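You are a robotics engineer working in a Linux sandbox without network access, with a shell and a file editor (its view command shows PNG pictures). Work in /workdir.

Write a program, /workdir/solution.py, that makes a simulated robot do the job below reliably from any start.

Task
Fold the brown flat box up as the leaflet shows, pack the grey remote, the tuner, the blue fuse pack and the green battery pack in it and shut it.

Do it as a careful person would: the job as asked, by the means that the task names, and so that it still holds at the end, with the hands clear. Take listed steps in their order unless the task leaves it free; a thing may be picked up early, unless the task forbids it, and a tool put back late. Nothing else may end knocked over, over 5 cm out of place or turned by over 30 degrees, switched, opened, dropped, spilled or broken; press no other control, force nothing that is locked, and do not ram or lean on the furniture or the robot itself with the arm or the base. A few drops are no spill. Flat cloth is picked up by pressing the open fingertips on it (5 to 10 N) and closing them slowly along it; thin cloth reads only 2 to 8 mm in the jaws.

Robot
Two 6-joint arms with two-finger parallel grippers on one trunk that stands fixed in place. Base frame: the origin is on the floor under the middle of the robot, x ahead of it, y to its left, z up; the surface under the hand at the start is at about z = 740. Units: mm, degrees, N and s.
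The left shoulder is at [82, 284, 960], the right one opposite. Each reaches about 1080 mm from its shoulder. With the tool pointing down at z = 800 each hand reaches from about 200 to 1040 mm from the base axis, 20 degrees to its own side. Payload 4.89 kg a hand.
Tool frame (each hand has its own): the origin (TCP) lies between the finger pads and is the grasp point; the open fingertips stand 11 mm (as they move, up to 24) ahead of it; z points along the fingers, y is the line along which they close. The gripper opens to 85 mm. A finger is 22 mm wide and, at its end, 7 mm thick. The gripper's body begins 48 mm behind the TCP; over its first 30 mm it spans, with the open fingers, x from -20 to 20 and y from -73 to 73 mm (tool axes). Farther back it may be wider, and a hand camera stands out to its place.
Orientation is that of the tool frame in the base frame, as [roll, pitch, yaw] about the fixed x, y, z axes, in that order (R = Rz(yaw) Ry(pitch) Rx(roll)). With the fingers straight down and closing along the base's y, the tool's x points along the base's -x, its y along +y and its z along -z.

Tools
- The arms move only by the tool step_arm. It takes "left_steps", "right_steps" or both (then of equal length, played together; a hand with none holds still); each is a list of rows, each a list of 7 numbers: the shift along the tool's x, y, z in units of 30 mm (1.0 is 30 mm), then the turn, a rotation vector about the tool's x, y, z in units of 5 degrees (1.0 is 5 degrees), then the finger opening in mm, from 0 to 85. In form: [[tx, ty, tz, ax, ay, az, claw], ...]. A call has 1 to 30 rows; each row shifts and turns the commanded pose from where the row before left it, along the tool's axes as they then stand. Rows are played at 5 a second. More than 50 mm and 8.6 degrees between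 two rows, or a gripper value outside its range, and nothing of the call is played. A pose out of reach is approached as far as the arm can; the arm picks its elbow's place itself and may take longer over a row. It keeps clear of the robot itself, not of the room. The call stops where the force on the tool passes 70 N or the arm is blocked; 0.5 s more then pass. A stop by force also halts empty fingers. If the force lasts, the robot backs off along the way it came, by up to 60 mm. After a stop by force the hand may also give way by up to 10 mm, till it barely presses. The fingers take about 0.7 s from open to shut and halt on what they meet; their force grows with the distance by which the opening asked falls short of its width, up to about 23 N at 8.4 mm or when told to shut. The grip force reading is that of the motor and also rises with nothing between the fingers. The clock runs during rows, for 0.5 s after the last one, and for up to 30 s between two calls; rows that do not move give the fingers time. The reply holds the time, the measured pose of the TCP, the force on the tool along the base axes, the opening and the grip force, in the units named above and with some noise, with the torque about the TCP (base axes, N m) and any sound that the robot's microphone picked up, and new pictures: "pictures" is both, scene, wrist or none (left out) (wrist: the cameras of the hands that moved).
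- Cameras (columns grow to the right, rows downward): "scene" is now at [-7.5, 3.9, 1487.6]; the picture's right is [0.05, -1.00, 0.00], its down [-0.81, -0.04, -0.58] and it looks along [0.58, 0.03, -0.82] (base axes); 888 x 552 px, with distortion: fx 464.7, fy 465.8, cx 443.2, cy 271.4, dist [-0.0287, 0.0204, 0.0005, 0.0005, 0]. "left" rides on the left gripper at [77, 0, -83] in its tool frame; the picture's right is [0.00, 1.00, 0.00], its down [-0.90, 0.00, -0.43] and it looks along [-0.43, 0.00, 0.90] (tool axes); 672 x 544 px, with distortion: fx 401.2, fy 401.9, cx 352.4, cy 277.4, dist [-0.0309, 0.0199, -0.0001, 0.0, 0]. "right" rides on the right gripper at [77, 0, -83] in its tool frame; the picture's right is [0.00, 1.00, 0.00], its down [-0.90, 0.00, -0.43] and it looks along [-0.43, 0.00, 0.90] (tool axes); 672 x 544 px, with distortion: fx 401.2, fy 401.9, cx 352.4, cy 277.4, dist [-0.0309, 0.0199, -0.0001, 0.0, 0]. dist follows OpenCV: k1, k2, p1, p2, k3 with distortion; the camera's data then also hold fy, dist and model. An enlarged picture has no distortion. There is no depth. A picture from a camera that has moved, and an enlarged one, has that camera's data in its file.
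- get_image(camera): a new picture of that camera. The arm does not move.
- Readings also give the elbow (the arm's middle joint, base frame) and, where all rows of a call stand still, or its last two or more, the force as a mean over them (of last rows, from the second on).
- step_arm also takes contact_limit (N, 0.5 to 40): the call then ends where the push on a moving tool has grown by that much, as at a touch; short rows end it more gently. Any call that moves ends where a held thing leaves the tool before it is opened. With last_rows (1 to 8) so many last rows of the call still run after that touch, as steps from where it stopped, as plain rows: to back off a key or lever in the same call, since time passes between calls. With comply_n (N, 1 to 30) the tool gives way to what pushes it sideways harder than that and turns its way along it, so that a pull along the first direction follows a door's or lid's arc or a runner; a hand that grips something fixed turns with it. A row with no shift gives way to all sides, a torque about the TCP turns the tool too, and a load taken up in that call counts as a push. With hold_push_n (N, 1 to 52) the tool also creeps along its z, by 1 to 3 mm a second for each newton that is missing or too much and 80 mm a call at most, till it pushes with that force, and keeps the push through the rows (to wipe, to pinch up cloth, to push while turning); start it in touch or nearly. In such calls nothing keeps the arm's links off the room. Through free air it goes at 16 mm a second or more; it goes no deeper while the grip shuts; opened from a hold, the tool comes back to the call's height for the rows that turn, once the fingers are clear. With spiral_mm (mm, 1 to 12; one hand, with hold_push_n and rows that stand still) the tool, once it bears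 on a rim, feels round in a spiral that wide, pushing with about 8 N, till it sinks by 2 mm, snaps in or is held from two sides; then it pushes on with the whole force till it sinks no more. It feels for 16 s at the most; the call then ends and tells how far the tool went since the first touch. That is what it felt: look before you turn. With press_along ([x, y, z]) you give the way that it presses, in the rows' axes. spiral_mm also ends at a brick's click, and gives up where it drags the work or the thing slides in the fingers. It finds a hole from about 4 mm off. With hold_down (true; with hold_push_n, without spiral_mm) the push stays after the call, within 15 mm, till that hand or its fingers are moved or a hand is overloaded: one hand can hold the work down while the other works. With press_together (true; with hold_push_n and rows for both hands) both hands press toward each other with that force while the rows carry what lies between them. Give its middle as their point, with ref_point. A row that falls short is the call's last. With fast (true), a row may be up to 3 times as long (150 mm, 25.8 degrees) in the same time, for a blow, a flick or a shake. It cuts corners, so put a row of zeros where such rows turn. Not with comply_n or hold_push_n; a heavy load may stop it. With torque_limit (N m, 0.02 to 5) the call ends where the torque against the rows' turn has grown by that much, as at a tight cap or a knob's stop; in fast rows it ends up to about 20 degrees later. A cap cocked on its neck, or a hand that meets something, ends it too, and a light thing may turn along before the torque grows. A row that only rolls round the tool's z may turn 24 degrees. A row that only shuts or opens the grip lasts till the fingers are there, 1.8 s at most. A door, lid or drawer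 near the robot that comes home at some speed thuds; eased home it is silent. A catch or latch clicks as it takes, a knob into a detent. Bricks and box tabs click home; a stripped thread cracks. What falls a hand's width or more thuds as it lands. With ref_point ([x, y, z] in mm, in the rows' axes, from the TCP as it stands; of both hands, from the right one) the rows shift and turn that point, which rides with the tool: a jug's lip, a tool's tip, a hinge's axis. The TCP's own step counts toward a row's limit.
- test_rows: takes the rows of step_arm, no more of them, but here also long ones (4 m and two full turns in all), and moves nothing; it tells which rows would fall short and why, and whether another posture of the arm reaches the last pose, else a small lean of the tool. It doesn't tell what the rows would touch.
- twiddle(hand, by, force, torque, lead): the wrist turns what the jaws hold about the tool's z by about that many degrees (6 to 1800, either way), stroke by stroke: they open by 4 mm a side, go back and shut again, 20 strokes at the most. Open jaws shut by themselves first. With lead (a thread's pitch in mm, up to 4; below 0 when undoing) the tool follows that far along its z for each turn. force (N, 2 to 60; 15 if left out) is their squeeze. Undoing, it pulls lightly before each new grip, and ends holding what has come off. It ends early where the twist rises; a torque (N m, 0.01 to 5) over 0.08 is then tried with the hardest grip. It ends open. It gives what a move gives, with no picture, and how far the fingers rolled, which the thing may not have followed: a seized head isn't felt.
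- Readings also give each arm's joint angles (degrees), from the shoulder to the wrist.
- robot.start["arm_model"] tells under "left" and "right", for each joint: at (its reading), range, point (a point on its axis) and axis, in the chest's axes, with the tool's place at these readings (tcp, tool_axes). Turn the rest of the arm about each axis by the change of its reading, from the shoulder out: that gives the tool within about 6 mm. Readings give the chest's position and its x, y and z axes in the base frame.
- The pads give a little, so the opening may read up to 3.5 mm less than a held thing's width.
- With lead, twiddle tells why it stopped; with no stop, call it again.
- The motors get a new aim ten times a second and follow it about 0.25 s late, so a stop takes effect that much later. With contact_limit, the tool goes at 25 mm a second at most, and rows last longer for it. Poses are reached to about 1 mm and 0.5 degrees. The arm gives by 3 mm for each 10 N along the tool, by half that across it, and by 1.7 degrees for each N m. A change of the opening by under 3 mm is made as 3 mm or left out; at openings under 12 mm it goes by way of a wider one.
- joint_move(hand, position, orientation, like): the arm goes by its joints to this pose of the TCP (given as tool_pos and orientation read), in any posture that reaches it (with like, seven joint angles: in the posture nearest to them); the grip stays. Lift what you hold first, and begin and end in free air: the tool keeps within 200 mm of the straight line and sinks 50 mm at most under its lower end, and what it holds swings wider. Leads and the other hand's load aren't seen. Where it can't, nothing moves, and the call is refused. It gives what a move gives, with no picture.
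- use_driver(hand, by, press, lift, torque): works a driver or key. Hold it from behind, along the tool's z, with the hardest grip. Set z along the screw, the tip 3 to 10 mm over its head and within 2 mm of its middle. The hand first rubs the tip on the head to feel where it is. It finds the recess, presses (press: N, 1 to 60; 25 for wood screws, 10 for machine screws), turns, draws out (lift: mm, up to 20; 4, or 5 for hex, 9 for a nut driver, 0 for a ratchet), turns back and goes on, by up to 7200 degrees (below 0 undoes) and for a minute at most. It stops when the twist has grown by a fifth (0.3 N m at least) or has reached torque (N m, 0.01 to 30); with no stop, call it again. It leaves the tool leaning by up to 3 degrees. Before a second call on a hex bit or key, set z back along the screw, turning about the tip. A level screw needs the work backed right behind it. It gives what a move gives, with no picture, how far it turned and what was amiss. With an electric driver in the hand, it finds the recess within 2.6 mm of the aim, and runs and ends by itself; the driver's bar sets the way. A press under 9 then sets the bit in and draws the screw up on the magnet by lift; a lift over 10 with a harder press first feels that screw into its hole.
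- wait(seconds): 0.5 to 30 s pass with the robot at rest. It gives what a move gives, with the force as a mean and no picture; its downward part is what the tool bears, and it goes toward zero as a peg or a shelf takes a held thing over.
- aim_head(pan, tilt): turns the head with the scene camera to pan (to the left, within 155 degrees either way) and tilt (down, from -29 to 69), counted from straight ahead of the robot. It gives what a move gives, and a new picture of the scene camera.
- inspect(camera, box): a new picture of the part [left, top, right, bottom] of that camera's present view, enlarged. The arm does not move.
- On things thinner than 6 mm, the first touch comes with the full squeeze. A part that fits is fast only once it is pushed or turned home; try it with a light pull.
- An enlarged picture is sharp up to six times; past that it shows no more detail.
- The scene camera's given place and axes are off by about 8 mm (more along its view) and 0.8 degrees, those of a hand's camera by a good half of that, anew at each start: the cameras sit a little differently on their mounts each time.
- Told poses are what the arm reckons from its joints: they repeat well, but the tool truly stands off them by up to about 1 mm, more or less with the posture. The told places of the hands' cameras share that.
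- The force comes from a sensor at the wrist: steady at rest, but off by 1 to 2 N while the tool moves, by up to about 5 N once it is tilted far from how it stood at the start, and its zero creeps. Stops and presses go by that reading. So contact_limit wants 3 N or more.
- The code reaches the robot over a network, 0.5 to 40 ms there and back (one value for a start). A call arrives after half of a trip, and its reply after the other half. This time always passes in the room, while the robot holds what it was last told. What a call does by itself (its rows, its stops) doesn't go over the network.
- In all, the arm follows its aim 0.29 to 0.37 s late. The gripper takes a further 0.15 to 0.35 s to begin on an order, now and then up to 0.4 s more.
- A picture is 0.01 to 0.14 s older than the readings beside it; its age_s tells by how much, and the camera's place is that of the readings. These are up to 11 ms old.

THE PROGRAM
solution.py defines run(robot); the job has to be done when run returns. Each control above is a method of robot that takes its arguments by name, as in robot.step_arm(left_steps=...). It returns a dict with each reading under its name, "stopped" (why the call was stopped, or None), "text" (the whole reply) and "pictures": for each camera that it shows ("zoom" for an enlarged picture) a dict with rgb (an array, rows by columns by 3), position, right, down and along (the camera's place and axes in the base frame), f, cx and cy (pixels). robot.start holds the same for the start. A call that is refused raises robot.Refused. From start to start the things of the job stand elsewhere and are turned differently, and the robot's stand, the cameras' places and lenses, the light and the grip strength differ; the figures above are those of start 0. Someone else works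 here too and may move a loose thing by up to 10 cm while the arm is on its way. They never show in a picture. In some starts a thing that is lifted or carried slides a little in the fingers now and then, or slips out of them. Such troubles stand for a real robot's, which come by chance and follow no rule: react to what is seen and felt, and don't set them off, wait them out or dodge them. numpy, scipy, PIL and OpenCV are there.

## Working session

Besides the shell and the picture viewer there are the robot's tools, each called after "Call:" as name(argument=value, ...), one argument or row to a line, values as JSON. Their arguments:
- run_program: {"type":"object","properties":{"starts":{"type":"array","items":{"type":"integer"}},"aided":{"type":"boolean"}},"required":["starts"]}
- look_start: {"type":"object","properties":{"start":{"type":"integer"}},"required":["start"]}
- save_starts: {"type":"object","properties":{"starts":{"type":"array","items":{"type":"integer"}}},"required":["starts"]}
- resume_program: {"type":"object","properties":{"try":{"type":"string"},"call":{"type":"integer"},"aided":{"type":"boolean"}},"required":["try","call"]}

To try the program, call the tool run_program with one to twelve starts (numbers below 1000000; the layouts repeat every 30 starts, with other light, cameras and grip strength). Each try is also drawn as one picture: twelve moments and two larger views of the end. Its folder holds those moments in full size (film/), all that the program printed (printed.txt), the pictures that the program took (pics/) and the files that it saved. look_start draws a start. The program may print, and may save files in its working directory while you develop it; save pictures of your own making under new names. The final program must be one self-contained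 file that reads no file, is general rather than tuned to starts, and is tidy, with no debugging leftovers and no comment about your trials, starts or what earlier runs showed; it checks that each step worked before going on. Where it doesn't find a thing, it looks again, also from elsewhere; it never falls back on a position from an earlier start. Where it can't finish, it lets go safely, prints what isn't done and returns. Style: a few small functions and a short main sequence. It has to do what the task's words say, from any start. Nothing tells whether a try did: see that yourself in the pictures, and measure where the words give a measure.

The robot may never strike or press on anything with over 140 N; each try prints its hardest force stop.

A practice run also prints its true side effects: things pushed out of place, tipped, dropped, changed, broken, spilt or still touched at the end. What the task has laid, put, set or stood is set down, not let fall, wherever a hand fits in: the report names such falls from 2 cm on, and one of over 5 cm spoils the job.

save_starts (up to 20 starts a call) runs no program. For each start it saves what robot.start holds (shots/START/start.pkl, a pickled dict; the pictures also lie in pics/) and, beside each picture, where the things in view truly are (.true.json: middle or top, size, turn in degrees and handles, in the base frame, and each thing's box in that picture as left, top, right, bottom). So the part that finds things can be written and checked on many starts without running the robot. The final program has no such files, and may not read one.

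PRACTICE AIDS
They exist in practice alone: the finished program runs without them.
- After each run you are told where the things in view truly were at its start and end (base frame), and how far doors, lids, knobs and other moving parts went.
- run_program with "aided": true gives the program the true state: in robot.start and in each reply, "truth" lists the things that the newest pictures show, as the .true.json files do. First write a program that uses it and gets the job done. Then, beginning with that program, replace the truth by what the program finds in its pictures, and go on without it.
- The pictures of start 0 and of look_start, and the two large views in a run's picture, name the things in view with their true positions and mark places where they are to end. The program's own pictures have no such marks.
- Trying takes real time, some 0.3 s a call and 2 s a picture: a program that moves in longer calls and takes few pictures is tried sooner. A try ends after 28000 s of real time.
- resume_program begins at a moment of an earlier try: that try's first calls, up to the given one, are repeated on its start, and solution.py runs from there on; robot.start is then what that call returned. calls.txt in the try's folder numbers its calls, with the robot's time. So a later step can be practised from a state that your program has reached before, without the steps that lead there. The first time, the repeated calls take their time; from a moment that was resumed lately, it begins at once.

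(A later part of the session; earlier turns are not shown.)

```bash
cd /workdir && cat src/c_vision.py src/e_find.py
```

```text
# ---------------------------------------------------------------- seeing

class View:
    """A picture and its camera. `error` is the turn and shift of that camera on its mount."""

    def __init__(self, picture, error):
        self.picture, self.error = picture, error
        red, green, blue = np.log(cv2.GaussianBlur(picture['rgb'].astype(np.float32), (0, 0), 0.7) + 6).transpose(2, 0, 1)
        self.warmth = red - blue
        self.colour = np.dstack([self.warmth, green - (red + blue) / 2, (red + green + blue) / 3])

    def camera(self):
        axes = np.column_stack([self.picture[k] for k in ('right', 'down', 'along')])
        return axes @ Rotation.from_rotvec(self.error[:3]).as_matrix(), self.picture['position'] + axes @ self.error[3:]

    def pixels(self, points):
        axes, place = self.camera()
        seen = (points - place) @ axes
        x, y = (seen[..., i] / np.maximum(seen[..., 2], 1) for i in (0, 1))
        k1, k2, p1, p2, k3 = self.picture.get('dist', np.zeros(5))
        r = np.minimum(x * x + y * y, 3)
        radial = 1 + r * (k1 + r * (k2 + r * k3))
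        x, y = x * radial + 2 * p1 * x * y + p2 * (r + 2 * x * x), y * radial + p1 * (r + 2 * y * y) + 2 * p2 * x * y
        f = self.picture['f']
        return np.stack([self.picture['cx'] + f * x, self.picture['cy'] + self.picture.get('fy', f) * y], -1)

    def shadow(self, points):
        """The places on the table that these points hide."""
        place = self.camera()[1]
        return place + (points - place) * ((TABLE - place[2]) / (points[..., 2:] - place[2]))

    def sample(self, image, points):
        where = self.pixels(points).astype(np.float32)
        return cv2.remap(image, where[..., 0], where[..., 1], cv2.INTER_LINEAR, borderValue=(np.nan,) * 4)


def table_grid(centre, half, cell):
    steps = np.arange(-int(half / cell), int(half / cell) + 1) * cell
    x, y = np.meshgrid(centre[0] + steps, centre[1] + steps)
    return np.dstack([x, y, np.full(x.shape, TABLE)])


def silhouette(view, frame, shape, centre, half, cell):
    """Mask of the table places that the shape hides, on the grid of table_grid."""
    n = int(half / cell)
    mask = np.zeros((2 * n + 1, 2 * n + 1), np.uint8)
    for solid, _ in shape:
        corners = (view.shadow(frame.at(solid.reshape(-1, 3))) - centre)[:, :2] / cell + n
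        cv2.fillConvexPoly(mask, cv2.convexHull(np.int32(corners * 16)), 1, shift=4)
    return mask


def grown(mask, cells):
    return cv2.dilate(mask, cv2.getStructuringElement(cv2.MORPH_ELLIPSE, (2 * cells + 1,) * 2))


def search(view, evidence, shape, centre, radius, yaws, cell):
    """Best place of a shape near `centre`: much evidence inside its silhouette, little round it."""
    centre = vec(*centre[:2], TABLE)
    size = max(np.linalg.norm(solid, axis=2).max() + solid[..., 2].max() for solid, _ in shape) // cell * cell + 6 * cell
    flat = view.sample(evidence, table_grid(centre, radius // cell * cell + size, cell))
    flat[np.isnan(flat)] = np.nanmedian(flat)
    best = (-np.inf, None)
    for yaw in yaws:
        inside = silhouette(view, Frame(*centre[:2], yaw), shape, centre, size, cell)
        ring = grown(inside, 4) - inside
        scores = cv2.matchTemplate(flat, np.float32(inside / inside.sum() - ring / ring.sum()), cv2.TM_CCORR)
        _, score, _, cells = cv2.minMaxLoc(scores)
        if score > best[0]:
            best = score, Frame(*(centre[:2] + (vec(cells) - radius // cell) * cell), yaw)
    return best


def outline(view, frame, shape):
    """Points of firm edges that lie on the silhouette, their places on the table and the normals there."""
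    points, ways = [], []
    for a, b in [edge for solid, firm in shape if firm for face in solid for edge in zip(face, np.roll(face, 1, 0))]:
        count = int(np.linalg.norm(b - a) / 4)
        points += [a + (b - a) * (i + 1) / (count + 1) for i in range(count)]
        ways += [unit(b - a)] * count
    points, ways = vec(points), vec(ways)
    places = view.shadow(frame.at(points))
    normals = np.cross(view.shadow(frame.at(points + ways)) - places, UP)
    normals /= np.linalg.norm(normals, axis=1, keepdims=True)
    hulls = [ConvexHull(view.shadow(frame.at(solid.reshape(-1, 3)))[:, :2]).equations for solid, _ in shape]

    def hidden(offset):
        q = (places + normals * offset)[:, :2]
        return np.any([(q @ h[:, :2].T + h[:, 2]).max(1) < 0 for h in hulls], 0)
    normals[hidden(0.05)] *= -1
    keep = ~hidden(0.05) & ~hidden(2.5) & ~hidden(5)
    return points[keep], places[keep], normals[keep]


def edge_marks(view, evidence, frame, shape, reach):
    """Where the picture shows the outline: model points, pixels, and mm across the edge for each pixel."""
    points, places, normals = outline(view, frame, shape)
    offsets = np.arange(-reach - 4, reach + 4.1, 0.5)
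    profiles = np.nan_to_num(view.sample(evidence, places[:, None] + normals[:, None] * offsets[:, None]), nan=0.5)
    means = np.lib.stride_tricks.sliding_window_view(profiles, 8, 1).mean(2)
    inside, outside = means[:, :-9], means[:, 9:]
    rows, best = np.arange(len(points)), np.argmax(inside - outside, 1)
    good = (inside[rows, best] > 0.65) & (outside[rows, best] < 0.3)
    found = places + normals * offsets[best + 8, None]
    pixels = view.pixels(found)
    along, over = view.pixels(found + np.cross(normals, UP)) - pixels, view.pixels(found + normals) - pixels
    normal = along[:, ::-1] * (1, -1)
    normal /= (normal * over).sum(1, keepdims=True)
    return points[good], pixels[good], normal[good]


def misfit(view, frame, marks):
    points, pixels, normal = marks
    return ((view.pixels(frame.at(points)) - pixels) * normal).sum(1)


def refine(view, evidence, shape, frame, reaches):
    """Fits the place to the edges. Returns it with the share of the outline that agrees."""
    for reach in reaches:
        marks, start = edge_marks(view, evidence, frame, shape, reach), frame.place
        frame = Frame(*least_squares(lambda place: np.append(misfit(view, Frame(*place), marks), (place - start) * 0.05),
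                                     start, loss='cauchy', f_scale=max(0.6, reach / 5)).x)
    return frame, np.sum(np.abs(misfit(view, frame, marks)) < 1.5) / len(outline(view, frame, shape)[0])


def card_evidence(view, centre):
    """0 for the blue table, 1 for brown card."""
    table = np.nanpercentile(view.sample(view.warmth, table_grid(centre, 450, 6)), 12)
    return np.clip((view.warmth - np.float32(table)) / 0.68, 0, 1)


# ---------------------------------------------------------------- finding the box

FLAT = box_shape()


def fit_box(view, shape, centre, radius, yaws):
    evidence = card_evidence(view, centre)
    score, box = search(view, evidence, shape, centre, radius, yaws, 4)
    return (*refine(view, evidence, shape, box, (12, 5, 2.5)), score)


def fit_blank(view):
    """Looks for the flat blank anywhere in reach and returns None where the picture does not show it."""
    box, _, score = fit_box(view, FLAT, vec(650, 0), 400, range(0, 360, 3))
    return box if score > 0.5 else None


def find_blank(arms):
    arms.park()
    for camera in ('scene', *HANDS):
        box = fit_blank(arms.view(camera))
        if box:
            return box
    raise Failed('the flat box is not to be seen')


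def adjust_cameras(arms, views, box):
    """Fits the blank's place and all camera errors to the blank's outline in several pictures."""
    evidence = [card_evidence(view, box.origin) for view in views]
    places = [fit_box(view, FLAT, box.origin, 60, box.place[2] + np.arange(-4, 5, 2))[0] for view in views]
    spread = np.concatenate([np.repeat((0.014, 8), 3), *[np.repeat((0.008, 4), 3)] * 2])

    def misfits(values):
        for error, value in zip(arms.errors.values(), (values[3:] * spread).reshape(3, 6)):
            error[:] = value
        return np.concatenate([*[misfit(view, Frame(*values[:3]), mark) for view, mark in zip(views, marks)], values[3:] * 2])
    values = np.append(places[-1].place, np.zeros(18))
    for reach, tolerance in ((6, 10), (4, 1), (2.5, 0.5)):
        marks = [edge_marks(view, e, place, FLAT, reach) for view, e, place in zip(views, evidence, places)]
        values = least_squares(misfits, values, loss='soft_l1', f_scale=tolerance).x
        misfits(values)
        places = [Frame(*values[:3])] * len(views)
    shares = [np.sum(np.abs(misfit(view, places[0], mark)) < 1.5) / len(outline(view, places[0], FLAT)[0])
              for view, mark in zip(views, marks)]
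    return places[0], shares


def calibrate(arms):
    """Measures the flat blank with all cameras and so learns how they sit on their mounts."""
    for _ in range(3):
        box = find_blank(arms)
        front, lid = box.front_hand, box.lid_hand
        views = [arms.close_view(box, 60)]
        for x, front_side, lid_side in ((-70, (-1, 0, 0), (-1, 0, 0)), (-20, (0, -1, 0), (0, 1, 0))):
            arms.move_both({front: [(box.at(x, -90, 230), box.tool(-UP, front_side), 85)],
                            lid: [(box.at(x, 240, 230), box.tool(-UP, lid_side), 85)]}, step=45, settle=2)
            views += [arms.view(hand) for hand in HANDS]
        box, shares = adjust_cameras(arms, views, box)
        if min(shares) > 0.15:
            return box, views[0]
    raise Failed('the flat box could not be measured')
```

```bash
cd /workdir && cat src/d_arms.py src/z_dev.py src/m1.py
```

```text
# ---------------------------------------------------------------- moving

TIP = 23.6                       # shut fingertips ahead of the TCP
STIFFNESS = vec(4.5, 4.5, 2.9)   # N for each mm that an aim lies inside what the hand touches
DOWN = tool_axes(-UP, (-1, 0, 0))


def tip_at(point, axes, opening=0):
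    """Waypoint with the middle of the shut fingertips at `point`."""
    return point - axes[:, 2] * TIP, axes, opening


def tip_against(point, normal, axes):
    """Waypoint with the rim of the shut fingertips touching a face at `point`."""
    return tip_at(point + normal * (11 * abs(axes[:, 0] @ normal) + 7 * abs(axes[:, 1] @ normal)), axes)


def shifted(waypoint, shift):
    return waypoint[0] + shift, *waypoint[1:]


def fingers_ahead(opening):
    """How far the fingertips stand ahead of the TCP at this opening."""
    return TIP - 0.906 * (56.94 - np.sqrt(57.15 ** 2 - (opening / 2 - 4.9) ** 2))


def plan_rows(aims, paths, step):
    """Rows that take the hands through their waypoints together, and the aims that each row reaches."""
    aims, plan = dict(aims), []
    for i in range(max(map(len, paths.values()))):
        goals = {hand: path[min(i, len(path) - 1)] for hand, path in paths.items()}
        shifts = {hand: goal[0] - aims[hand][0] for hand, goal in goals.items()}
        turns = {hand: Rotation.from_matrix(aims[hand][1].T @ goal[1]).as_rotvec() for hand, goal in goals.items()}
        count = int(max(max(np.linalg.norm(shifts[h]) / step, np.degrees(np.linalg.norm(turns[h])) / 8) for h in paths) + 0.999) or 1
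        for _ in range(count):
            rows = {}
            for hand, goal in goals.items():
                (place, axes, _), shift, twist = aims[hand], shifts[hand] / count, turns[hand] / count
                rows[hand + '_steps'] = [*map(float, (*(shift @ axes / 30), *(np.degrees(twist) / 5), goal[2]))]
                aims[hand] = place + shift, axes @ Rotation.from_rotvec(twist).as_matrix(), goal[2]
            plan.append((rows, dict(aims), i))
    return plan


class Arms:
    """The robot, with each hand's aim (place, axes, opening) and each camera's error."""

    def __init__(self, robot):
        self.robot, self.reading, self.clicks = robot, robot.start, 0
        self.aims = {hand: (*self.pose(hand), min(85, self.gap(hand))) for hand in HANDS}
        self.zero = {hand: np.zeros(3) for hand in HANDS}
        self.errors = {camera: np.zeros(6) for camera in ('scene', *HANDS)}

    def pose(self, hand):
        angles = self.reading[hand + '_orientation']
        return vec(self.reading[hand + '_tool_pos']), Rotation.from_euler('xyz', angles, degrees=True).as_matrix()

    def gap(self, hand):
        return self.reading[hand + '_finger_gap']

    def force(self, hand):
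        return vec(self.reading[hand + '_force']) - self.zero[hand]

    def tare(self, hand):
        self.zero[hand] = vec(self.reading[hand + '_force'])

    def note(self, reading):
        self.reading = reading
        self.clicks += reading['text'].count('click')

    def wait(self, seconds):
        self.note(self.robot.wait(seconds=seconds))

    def move_both(self, paths, step=30, settle=0, **options):
        """Plays the paths. Returns why they were cut short, or None."""
        paths = {hand: [*path, *path[-1:] * settle] for hand, path in paths.items()}
        plan = plan_rows(self.aims, paths, step)
        for first in range(0, len(plan), 30):
            part = plan[first:first + 30]
            self.note(self.robot.step_arm(**{key: [rows[key] for rows, _, _ in part] for key in part[0][0]}, **options))
            self.aims, stopped = part[-1][1], self.reading['stopped']
            if stopped:
                self.aims = {hand: (*self.pose(hand), self.aims[hand][2]) for hand in HANDS}
                if not options and 'left the tool' not in stopped:
                    raise Failed(stopped)
                return stopped
        return None

    def move(self, hand, *path, **options):
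        return self.move_both({hand: path}, **options)

    def nudge(self, hand, shift, **options):
        return self.move(hand, shifted(self.aims[hand], shift), **options)

    def grip(self, hand, opening, settle=1):
        return self.move(hand, (*self.aims[hand][:2], opening), settle=settle)

    def press(self, hand, force):
        """Shifts the aim of a hand that is in touch until it feels `force`."""
        for _ in range(4):
            missing = force - self.force(hand)
            if np.abs(missing).max() < 3:
                return
            self.nudge(hand, -missing / STIFFNESS, step=6, settle=1)

    def push(self, hand, way, newtons, step=3.0):
        """Creeps along `way` until the hand pushes that hard. Tells whether it does."""
        for _ in range(8):
            missing = newtons + self.force(hand) @ way
            if abs(missing) < max(1, newtons * 0.15):
                break
            self.nudge(hand, way * np.clip(missing / 2.8, -step, step), settle=1)
        return -self.force(hand) @ way > newtons / 2

    def rise(self, *hands, height=140):
        """Takes the load off the hands and lifts their TCPs straight up to `height` above the table."""
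        paths = {}
        for hand in hands:
            here = self.pose(hand)[0], *self.aims[hand][1:]
            paths[hand] = [shifted(here, UP * 6), shifted(here, UP * max(8, TABLE + height - here[0][2]))]
        self.move_both(paths)

    def park(self):
        self.rise(*HANDS, height=200)
        self.move_both({hand: [(vec(580, side * 340, TABLE + 330), DOWN, 0)] for hand, side in zip(HANDS, (1, -1))}, step=45)

    def view(self, camera):
        return View(self.robot.get_image(camera=camera)['pictures'][camera], self.errors[camera])

    def close_view(self, box, margin):
        """Enlarged picture of the scene camera round the box."""
        whole = View(self.robot.start['pictures']['scene'], self.errors['scene'])
        corners = whole.pixels(box.at(prism(across((150 + margin, -190 - margin), (150 + margin, 340 + margin)), 60))).reshape(-1, 2)
        crop = np.clip([corners.min(0), corners.max(0)], 0, whole.warmth.shape[::-1]).astype(int)
        return View(self.robot.inspect(camera='scene', box=crop.ravel().tolist())['pictures']['zoom'], self.errors['scene'])


# ================================================================ dev
import json, time, builtins
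np.set_printoptions(precision=1, suppress=True, linewidth=200)
_log = open('log.txt', 'w')
def log(*a): builtins.print(*a, file=_log, flush=True)
class Spy:
    def __init__(s, robot):
        s.r = robot; s.start = robot.start; s.Refused = robot.Refused; s.calls = 0; s.truth = {}; s.time = robot.start.get('time', 0); s.see(robot.start)
    def see(s, r):
        s.time = r.get('time', s.time)
        for t in r.get('truth') or []: s.truth[t['name'].replace('brown flat box ', '')] = dict(t, time=s.time, call=s.calls)
        if r.get('stopped'): log('STOP', s.calls, s.time, r['stopped'][:90])
        for l in r.get('text', '').split('\n'):
            if 'heard' in l: log('HEARD', s.time, l)
        return r
    def __getattr__(s, k):
        def f(**kw):
            s.calls += 1
            return s.see(getattr(s.r, k)(**kw))
        return f
def true_place(spy):
    """sub-mm place from all flat parts"""
    b = spy.truth['brown flat box']; return vec(*b['centre'][:2], b['yaw'])
def angles(arms, tag='', zoom=None, half=170):
    spy = arms.robot
    if zoom is None: spy.get_image(camera='scene')
    else:
        v = View(spy.start['pictures']['scene'], arms.errors['scene']); u, w = v.pixels(zoom); h = 465 * half / np.linalg.norm(zoom - v.camera()[1])
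        spy.inspect(camera='scene', box=[int(max(0, u - h)), int(max(0, w - h * .62)), int(min(888, u + h)), int(min(552, w + h * .62))])
    sh = lambda k: ''.join(w[0].upper() if w in ('left', 'right') else w[:2] for w in k.split())
    b = spy.truth.get('brown flat box', {})
    log(tag, f'#{spy.calls} t={spy.time}', 'R', arms.force('right'), 'L', arms.force('left'), f"gaps {arms.gap('right')} {arms.gap('left')}",
        ' '.join(f"{sh(k)}={t['now']}" for k, t in sorted(spy.truth.items()) if abs(t.get('now', 0)) > .9 and t['call'] == spy.calls), b.get('centre'), b.get('yaw'), b.get('tilt'))
def run(robot):
    spy = Spy(robot); arms = Arms(spy)
    global adjust_cameras
    old = adjust_cameras
    def adjust_cameras(*a):
        r = old(*a); log('shares', np.round(r[1], 2).tolist()); return r
    t = time.time(); box, view = calibrate(arms)
    log('box', box.place, 'true', true_place(spy), 'errors', [(np.degrees(e[:3]).round(2).tolist(), e[3:]) for e in arms.errors.values()], spy.time, time.time() - t)
    arms.park(); arms.view('scene'); arms.close_view(box, 260)
    for pair in (('grey remote', 'blue fuse pack'), ('tuner', 'green battery pack')):
        paths = {}
        for name, hand in zip(pair, HANDS[::-1]):
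            t = spy.truth[name]; c = vec(t['centre']); a = turn(UP, t['yaw'] + (90 if t['size'][1] > t['size'][0] else 0))[:, 0]
            if a @ vec(-1, .5 if hand == 'left' else -.5, 0) < 0: a = -a
            paths[hand] = [(vec(c[0], c[1], TABLE + 280), tool_axes(-UP, a), 85), (vec(c[0], c[1], TABLE + 120) + a * 20, tool_axes(-UP, a), 85)]
        try: arms.move_both(paths, step=45, settle=2)
        except Failed as e: log('failed', e)
        for h in HANDS: arms.view(h); log(h, arms.pose(h)[0] - paths[h][-1][0], arms.reading[h + '_joint angles'])
        arms.rise(*HANDS, height=280)
    log('done', spy.time)
```

```bash
cd /workdir && cat dev/lib.py dev/ops.py dev/ops2.py dev/ops3.py
```

```text
import numpy as np, cv2, json, time
from scipy.spatial.transform import Rotation as Rot
np.set_printoptions(precision=1,suppress=True,linewidth=160)
_log=open('log.txt','w'); _print=print
def print(*a): _print(*a,file=_log,flush=True)
A=lambda *a: np.array(a if len(a)>1 else a[0],float)
unit=lambda v: A(v)/np.linalg.norm(v)
def rot(axis,deg): return Rot.from_rotvec(unit(axis)*np.radians(deg)).as_matrix()
def ori(z,x):
    z=unit(z); x=A(x); x=unit(x-z*(x@z)); return np.column_stack([x,np.cross(z,x),z])
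DOWN=ori([0,0,-1],[-1,0,0])
HANDS=('left','right')
class Rig:
    def __init__(s,robot):
        s.robot=robot; s.cmd={}; s.truth={}; s.take(robot.start)
        for h in HANDS: s.cmd[h]=(*s.pose(h),min(85,s.r[h+'_finger_gap']))
    def take(s,r):
        s.r=r
        if s.heard(): print('HEARD',r.get('time'),s.heard())
        for t in r.get('truth') or []: s.truth[t['name'].replace('brown flat box ','')]=dict(t,time=r.get('time'))
        return r
    def pose(s,h): return A(s.r[h+'_tool_pos']),Rot.from_euler('xyz',s.r[h+'_orientation'],degrees=True).as_matrix()
    def force(s,h): return A(s.r[h+'_force'])
    def sync(s,h): s.cmd[h]=(*s.pose(h),s.cmd[h][2])
    def go(s,left=None,right=None,step=30,turn=8,settle=0,**kw):
        """each of left/right: list of waypoints (p,R,claw), None entries keep"""
        way={h:(w if isinstance(w,list) else [w]) for h,w in (('left',left),('right',right)) if w is not None}
        rows={h:[] for h in way}; poses={h:[] for h in way}; cur={h:s.cmd[h] for h in way}
        for i in range(max(len(w) for w in way.values())):
            tgt={}; n=1
            for h,w in way.items():
                t=w[min(i,len(w)-1)]; t=tuple(t)+(None,)*(3-len(t))
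                t=tuple(c if v is None else v for v,c in zip(t,cur[h])); tgt[h]=t
                n=max(n,int(np.ceil(np.linalg.norm(t[0]-cur[h][0])/step-1e-6)),int(np.ceil(np.degrees(Rot.from_matrix(cur[h][1].T@t[1]).magnitude())/turn-1e-6)))
            for h in way:
                p0,R0,c0=cur[h]; p1,R1,c1=tgt[h]; rv=Rot.from_matrix(R0.T@R1).as_rotvec()/n
                for k in range(n):
                    R=R0@Rot.from_rotvec(rv*k).as_matrix()
                    rows[h].append([*map(float,R.T@(p1-p0)/n/30),*map(float,np.degrees(rv)/5),float(c1)])
                    poses[h].append((p0+(p1-p0)*(k+1)/n,R@Rot.from_rotvec(rv).as_matrix(),c1))
                cur[h]=tgt[h]
        for h in way:
            for k in range(settle): rows[h].append([0]*6+[float(cur[h][2])]); poses[h].append(cur[h])
        N=len(next(iter(rows.values()))); pics=kw.pop('pictures',None)
        for a in range(0,N,30):
            k=dict(kw)
            if pics and a+30>=N: k['pictures']=pics
            r=s.take(s.robot.step_arm(**{h+'_steps':rows[h][a:a+30] for h in way},**k))
            for h in way: s.cmd[h]=poses[h][min(a+30,N)-1]
            if r['stopped'] or 'hold_push_n' in kw or 'comply_n' in kw:
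                for h in (HANDS if r['stopped'] else way): s.sync(h)
            if r['stopped']:
                if 'contact_limit' not in kw: print('STOP',r['stopped'][:70])
                break
        return r
    def mv(s,h,*w,**kw): return s.go(**{h:list(w)},**kw)
    def insist(s,h,w,**kw):
        for _ in range(4):
            r=s.mv(h,w,**kw)
            if not r['stopped']: break
    def heard(s): return [l for l in s.r['text'].split('\n') if 'click' in l or 'thud' in l or 'crack' in l]
    def show(s,tag='',hands=HANDS):
        print(f"[{tag}] t={s.r['time']}",*[f"{h[0].upper()} p={s.pose(h)[0]} e={s.pose(h)[0]-s.cmd[h][0]} F={s.force(h)} gap={s.r[h+'_finger_gap']}" for h in hands],s.r['stopped'] or '',*[l for l in s.r['text'].split('\n') if 'sound' in l or 'hear' in l])
    def zoom(s,pt,half=150,cam='scene'):
        c=s.take2(s.robot.get_image(camera=cam))['pictures'][cam]
        d=A(pt)-c['position']; z=d@c['along']; u=c['cx']+c['f']*(d@c['right'])/z; v=c['cy']+c['f']*(d@c['down'])/z
        w=c['f']*half/z; H,W=c['rgb'].shape[:2]
        box=[int(max(0,u-w)),int(max(0,v-w*H/W)),int(min(W,u+w)),int(min(H,v+w*H/W))]
        return s.take2(s.robot.inspect(camera=cam,box=box))
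    def take2(s,r):
        for t in r.get('truth') or []: s.truth[t['name'].replace('brown flat box ','')]=dict(t,time=s.r.get('time'))
        return r
    def angles(s,tag=''):
        print(f'<{tag}>',{k:t['now'] for k,t in s.truth.items() if 'now' in t and t['time']==s.r['time'] and abs(t['now'])>0.5},[(t['centre'],t['yaw'],t['tilt']) for k,t in s.truth.items() if k=='brown flat box'])
class Frame:
    def __init__(s,c,yaw,z=740): s.o=A(c[0],c[1],z); s.yaw=yaw; s.R=rot([0,0,1],yaw)
    def p(s,*q): return s.o+s.R@A(*q)
    def d(s,*q): return s.R@A(*q)
    def ori(s,z,x): return s.R@ori(z,x)
    def inv(s,p): return s.R.T@(A(p)-s.o)
def true_frame(g):
    b=g.truth['brown flat box']; return Frame(b['centre'],b['yaw'])

TIP=23.6
def tcp(tip,R,off=(0,0,TIP)): return tip-R@A(off)
def hold(g,h,tip,R,N=20,claw=0):
    g.mv(h,(tcp(tip+A(0,0,6),R),R,claw))
    ax=R.T@A(0,0,-1)
    r=g.take(g.robot.step_arm(**{h+'_steps':[[0]*6+[claw]]*8},hold_push_n=N,hold_down=True,press_along=[float(v) for v in ax])); g.sync(h); return r
UP=A(0,0,1)
class Box:
    """X away from the robot, Y toward the lid, Z up from the table"""
    def __init__(s,c,yaw,z=740):
        s.o=A(c[0],c[1],z); R=rot(UP,yaw); s.flip=R[0,0]<0
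        s.R=R@np.diag([-1 if s.flip else 1,1,1]); s.F,s.L=('left','right') if s.flip else ('right','left')
    def p(s,*q): return s.o+s.R@A(*q)
    def d(s,*q): return s.R@A(*q)
    def ori(s,z,x): return ori(s.d(z),s.d(x))
    def inv(s,p): return s.R.T@(A(p)-s.o)
def true_box(g):
    g.take2(g.robot.get_image(camera='scene')); b=g.truth['brown flat box']; return Box(b['centre'],b['yaw'])
SH=lambda k:''.join(w[0].upper() if w in('left','right') else w[:2] for w in k.split())
def look(g,tag='',zoom=None,half=200):
    if zoom is None: g.take2(g.robot.get_image(camera='scene'))
    else: g.zoom(zoom,half)
    b=g.truth['brown flat box']
    print(tag,g.r['time'],'FR',g.force('right'),'FL',g.force('left'),' '.join(f"{SH(k)}={t['now']}" for k,t in sorted(g.truth.items()) if abs(t.get('now',0))>.9 and t['time']==g.r['time']),b['centre'],b['yaw'],b['tilt'])
def reach(R,n): return 11*abs(R[:,0]@n)+7*abs(R[:,1]@n)
def sc(t): t=np.radians(t); return np.sin(t),np.cos(t)
def lift_hand(g,h,z=900):
    p=g.cmd[h][0]; g.mv(h,(p+A(0,0,20),),(A(p[0],p[1],max(z,p[2]+25)),),settle=1); g.sync(h)
def edge_lift(g,h,hinge,out,L,R,N=15,top=60):
    """hinge: point at table level"""
    w=reach(R,out); probe=tcp(hinge+out*min(0,L-60)+out*max(0,L-60)+UP*3,R)
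    g.mv(h,(probe+UP*70,R,0),(probe+UP*6,),settle=1); g.sync(h); g.mv(h,(probe-UP*4,),step=3,contact_limit=3)
    z=g.pose(h)[0][2]-3; edge=tcp(hinge+out*(L+w),R); print('card top',z+3-TIP); edge[2]=z+.5
    g.mv(h,(g.cmd[h][0]+UP*6,),(edge+out*6+UP*8,),(edge+out*6+UP*2,),(edge+out*6,),(edge+out*2,),(edge-out*3,),settle=1)
    f=g.force(h)@out; p0=g.pose(h)[0]; c=(p0-g.cmd[h][0])@out+(N-f)/2.8
    print('edge',(p0-edge)@out,'z',p0[2]-z,'f',g.force(h),'c',c); p0[2]=edge[2]
    def at(t,c): s,k=sc(t); return p0+out*((L-c)*k-L)+UP*(L-c)*s
    g.mv(h,(at(0,c),),(at(0,c),),*[(at(t,c*min(1,(110-t)/65)),) for t in [*range(3,30,3),*range(30,top+1,5)]]); print('lifted',g.force(h))
    g.mv(h,(at(top,-8),),(at(top,-8)+out*(L*(1-sc(top)[1])+8),))
def sweep(g,h,hinge,out,up,R,r,angles,thick=1.5,**kw):
    """fingertip (vertical tool) pushes a panel, horizontal hinge"""
    w=reach(R,out); P=[]
    for t in angles:
        s,k=sc(t); q=hinge+out*(r*k+thick*s)+up*(r*s-thick*k); P.append((tcp(q+out*w,R),R))
    return g.mv(h,*P,**kw)
def over_fold(g,h,hinge,out,L,R,top,r=None,back=85,settle=2,wait=0):
    r=r or L-10; H=hinge+UP*1.5; w=reach(R,out)
    g.mv(h,(tcp(hinge+out*(L+w+4)+UP*8,R),))
    sweep(g,h,H,out,UP,R,r,[*range(20,top,6),top],settle=settle); wait and g.take(g.robot.wait(seconds=wait)); print('top',top,g.force(h))
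    sweep(g,h,H,out,UP,R,r,range(top-10,top-back-1,-10))
def ear_path(B,sx,sy,R,angles,r=38,z=15):
    P=[]
    for t in angles:
        s,k=sc(t); e=B.d(-sx*s,sy*k,0); n=B.d(sx*k,sy*s,0)
        P.append((tcp(B.p(sx*101.5,sy*83.2,z)+e*r+n*(1.5+reach(R,n)),R),R,0))
    return P

def ext(w): return TIP-(56.94-np.sqrt(57.15**2-(w/2-4.9)**2))*.906
def fold_ear(g,B,h,sx,sy,R,top=150):
    P=ear_path(B,sx,sy,R,[-40]); g.mv(h,(P[0][0]+UP*60,R,0),P[0])
    g.mv(h,*ear_path(B,sx,sy,R,[*range(-40,top,10),top]),settle=2)
    P=ear_path(B,sx,sy,R,range(top,30,-15)); g.mv(h,*P,(P[-1][0]+UP*60,))
def roll_pose(B,P,w,tau,X=0):
    s,k=sc(tau); R=B.ori([0,s,-k],[-1,0,0]); e=B.d(0,k,s)
    return (B.p(X,-86.5+P[0],P[1])-e*w/2-R[:,2]*ext(w),R,w)
def roll_point(al,tau,r=33):
    s,k=sc(al); s2,k2=sc(al/2); st,kt=sc(tau)
    C=A(7*s2+r*s-1.5*k,49.5+7*k2+r*k+1.5*s)
    return C-7*A(kt,st) if al+tau<90 else C

def roll(g,B,dbg=False):
    F=B.F; tau=30; w=47; st,kt=sc(tau)
    def raise_pose(t,r=86):
        s,k=sc(t); return roll_pose(B,A(-r*k-1.5*s,1.5+r*s-1.5*k)-7*A(kt,st),w,tau)
    p=roll_pose(B,A(-100,45),w,tau)
    g.mv(F,(p[0]+UP*70,p[1],w),p,*[raise_pose(t) for t in range(41,91,7)])
    if dbg: look(g,'raised',B.p(0,-80,40),150)
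    g.mv(F,*[roll_pose(B,roll_point(a,tau),w,tau) for a in range(10,91,10)])
    if dbg: look(g,'90',B.p(0,-80,40),150)
    for a,tau in ((105,26),(120,22),(135,17),(150,12),(160,8),(170,4),(180,0)):
        P=roll_point(a,tau); w1=(P[0]+2.5)/sc(tau)[1]
        if a==180: w1=8
        q=roll_pose(B,P,w1,tau)
        g.mv(F,(q[0],q[1],w),step=5,turn=3); g.mv(F,(None,None,w1)); w=w1
        if dbg: look(g,f'a{a} w={w1:.1f} gap={g.r[F+"_finger_gap"]} {[l for l in g.r["text"].split(chr(10)) if "click" in l]}')
STIFF=A(4.5,4.5,2.9)
def press(g,h,want,tries=3):
    """shift the aim of a hand that is in touch until the force on it is `want`"""
    for _ in range(tries):
        miss=want-g.force(h)
        if np.abs(miss).max()<3: break
        g.mv(h,(g.cmd[h][0]-miss/STIFF,),step=6,settle=1)
    print('press',h,g.force(h),'e',g.pose(h)[0]-g.cmd[h][0])
def hold(g,B,h,X,Y,R,N=48):
    p=tcp(B.p(X,Y,3),R); g.mv(h,(p+UP*8,R,0)); g.mv(h,(p-UP*7,),step=4,settle=1); press(g,h,UP*N)
def lift_hand(g,h,z=900):
    p=g.cmd[h][0]; q=g.pose(h)[0]; g.mv(h,(q+UP*6,),(A(q[0],q[1],max(z,q[2]+25)),))
def edge_lift(g,h,hinge,out,L,R,holder,N=17,top=60):
    probe=tcp(hinge+UP*3,R); aim=tcp(hinge+out*(L+reach(R,out)),R)
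    g.mv(h,(probe+UP*75,R,0),(probe+UP*5,))
    press(g,holder,UP*48-out*N/2,2)
    g.mv(h,(probe-UP*4,),step=4,settle=1)
    z=g.pose(h)[0][2]-3; print('card top',round(z+3-TIP,1),g.force(h)); aim[2]=z
    g.mv(h,(probe+UP*7,),(aim+out*7+UP*10,),(aim+out*7+UP*5,),(aim+out*7+UP*3.5,),settle=1)
    off=g.pose(h)[0][2]-g.cmd[h][0][2]; print('off',round(off,1),g.force(h))
    aim[2]-=off; inward=-out-UP*.3*max(0,out[0])
    g.mv(h,(aim+out*7,),(aim+out*3,),(aim,),(aim+inward*3,),settle=1)
    for _ in range(4):
        f=g.force(h)@out
        if f>N-2: break
        g.mv(h,(g.cmd[h][0]+inward*min(3.5,(N-f)/3),),settle=1)
    p=g.pose(h)[0]; c=(p-g.cmd[h][0])@out
    print('edge',round((p-aim)@out,1),'z',round(p[2]-z,1),'f',g.force(h),'c',round(c,1),'holder',g.force(holder))
    p0=g.cmd[h][0]+out*c
    def at(t,c): s,k=sc(t); return p0+out*((L-c)*k-L)+UP*(L-c)*s
    g.mv(h,*[(at(t,c),) for t in [*range(3,30,3),*range(30,top+1,5)]]); print('lifted',g.force(h))
    g.mv(h,(at(top,-8),),(at(top,-8)+out*(L*(1-sc(top)[1])+8),))
def front_up(g,B,X=0):
    h=B.F; out=B.d(0,-1,0); R=B.ori([0,0,-1],[0,-1,0])
    edge_lift(g,h,B.p(X,-138,0),out,48,R,B.L); look(g,'curled')
    def at(u,z): return (tcp(B.p(X,-86.5-u-11,z),R),)
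    g.mv(h,at(106,30),at(106,4)); g.mv(h,*[at(*q) for q in ((97,4),(91,16),(83,31),(72,45))],step=6); look(g,'chain')
    g.mv(h,at(55,61),at(37,65),step=6); look(g,'chain')
    g.mv(h,at(21,62),at(10,48),at(2,38),step=8,settle=3); look(g,'wall up',B.p(0,-80,30),150)
    g.mv(h,at(45,36),at(75,36),at(85,110))
def ear_pose(B,sx,sy,R,t):
    r=np.interp(t,[10,100],[43,32]); z=np.interp(t,[10,100],[7,20])
    s,k=sc(t); e=B.d(-sx*s,sy*k,0); n=B.d(sx*k,sy*s,0)
    return (tcp(B.p(sx*101.5,sy*83.2,z)+e*r+n*(1.5+reach(R,n)),R),R,0)
def fold_ear(g,B,h,sx,sy,R,top=150):
    P=ear_pose(B,sx,sy,R,-55); g.mv(h,(P[0]+UP*65,R,0),P)
    g.mv(h,*[ear_pose(B,sx,sy,R,t) for t in [*range(-50,top,10),top]],settle=2); print('ear',sx,sy,g.force(h))
    P=[ear_pose(B,sx,sy,R,t) for t in range(top,40,-15)]; g.mv(h,*P,(P[-1][0]+UP*60,))
def chain_point(t1,t2,t3,r):
    a=np.radians(np.cumsum([t1,t2,t3])); l=A(48,7,r)
    return A(-l@np.cos(a)-1.5*np.sin(a[2]),1.5+l@np.sin(a)-1.5*np.cos(a[2]))
def roll(g,B,dbg=False,X=-55):
    F,L=B.F,B.L; w=47; r=29
    def pose(t1,t2,t3,tau=30,w=47):
        P=chain_point(t1,t2,t3,r)
        if t1+t2+t3+tau<180: P=P-7*A(sc(tau)[1],sc(tau)[0])
        return roll_pose(B,P,w,tau,X)
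    p=pose(35,0,30)
    g.mv(F,(p[0]+UP*50,p[1],w),p,*[pose(*q) for q in ((48,1,35),(56,3,44),(65,6,52),(77,9,60),(90,12,68),(90,14,80))],step=10)
    for t2,t3,tau in ((14,92,26),(14,106,21),(14,121,15),(25,125,9),(40,125,4),(55,125,0)):
        P=chain_point(90,t2,t3,r); w1=(P[0]+4)/sc(tau)[1]
        if tau==0: w1=12
        if w-w1<3: w1=w
        q=roll_pose(B,P,w1,tau,X)
        g.insist(F,(q[0],q[1],w),step=6,turn=3); g.insist(F,(None,None,w1)); w=w1
        if dbg: look(g,f'a{t2+t3} w={w1:.1f} gap={g.r[F+"_finger_gap"]}')
    RP=B.ori([-.18,-.2,-1],[0,1,0]); top=tcp(B.p(62,-81,56),RP)
    lift_hand(g,L,840); g.mv(L,(top+UP*25,RP,0),(top+UP*4,)); look(g,'over',B.p(0,-80,40),150)
    f0=g.cmd[F][0]
    for d in (4,8,12,16,20):
        g.go(**{L:(top-UP*d,),F:(f0-UP*d*.5,)},step=3,settle=1); look(g,f'press {d} gap={g.r[F+"_finger_gap"]} z={B.inv(g.pose(L)[0])[2]-TIP:.1f}')
    look(g,'pressed',B.p(0,-80,40),150)
    g.mv(F,(None,None,30),settle=2); look(g,'opened'); lift_hand(g,L)
def crease_lid(g,B):
    F,L=B.F,B.L
    RH=B.ori([0,0.45,-1],[0,-1,0]); RV=B.ori([0,0,-1],[-1,0,0]); RY=B.ori([0,0,-1],[0,1,0])
    g.mv(L,(tcp(B.p(60,260,120),RV),RV,0)); g.mv(F,(tcp(B.p(0,175,110),RH),RH,0))
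    hold(g,B,F,0,180,RH)
    for sx in (1,-1):
        H=B.p(sx*97,250,0); o=B.d(sx,0,0)
        edge_lift(g,L,H,o,40.5,RV,F); over_fold(g,L,H,o,40.5,RV,168,wait=2,back=90); lift_hand(g,L,850); look(g,'wing')
    H=B.p(0,297.6,0); o=B.d(0,1,0)
    edge_lift(g,L,H,o,39.2,RY,F); over_fold(g,L,H,o,39.2,RY,172,wait=3,back=90); lift_hand(g,L,850); look(g,'flap',B.p(0,220,20))
    lift_hand(g,F,870)
def lid_point(B,R,t,u,s):
    """tcp with the fingertip on the lid's outer face, s from the lid hinge; back wall at t, lid hinge at u"""
    s1,k1=sc(t); s2,k2=sc(t+u); n=B.d(0,s2,-k2)
    return tcp(B.p(0,86.5+48*k1+s*k2,1.5+48*s1+s*s2)+n*(1.5+reach(R,n)),R)
def back_up(g,B):
    F,L=B.F,B.L
    RH=B.ori([0,0.45,-1],[0,-1,0]); RV=B.ori([0,0,-1],[-1,0,0]); RL=B.ori([0,-0.7,-1],[0,1,0])
    g.mv(F,(tcp(B.p(0,-10,110),RH),RH,0)); hold(g,B,F,0,-10,RH,30)
    p=B.p(0,296,30); g.mv(L,(p+UP*60,RV,40),(p,)); g.mv(L,(None,None,0),settle=1)
    H=B.p(0,86.5,1.5); ax=np.cross(B.d(0,1,0),UP)
    g.mv(L,*[(H+rot(ax,t)@(p-H),rot(ax,t*.5)@RV) for t in range(5,41,5)],settle=3); look(g,'pulled')
    g.mv(L,*[(H+rot(ax,t)@(p-H),rot(ax,t*.5)@RV) for t in range(35,14,-5)]); g.mv(L,(None,None,45),settle=1); lift_hand(g,L,900); look(g,'lid rest')
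```

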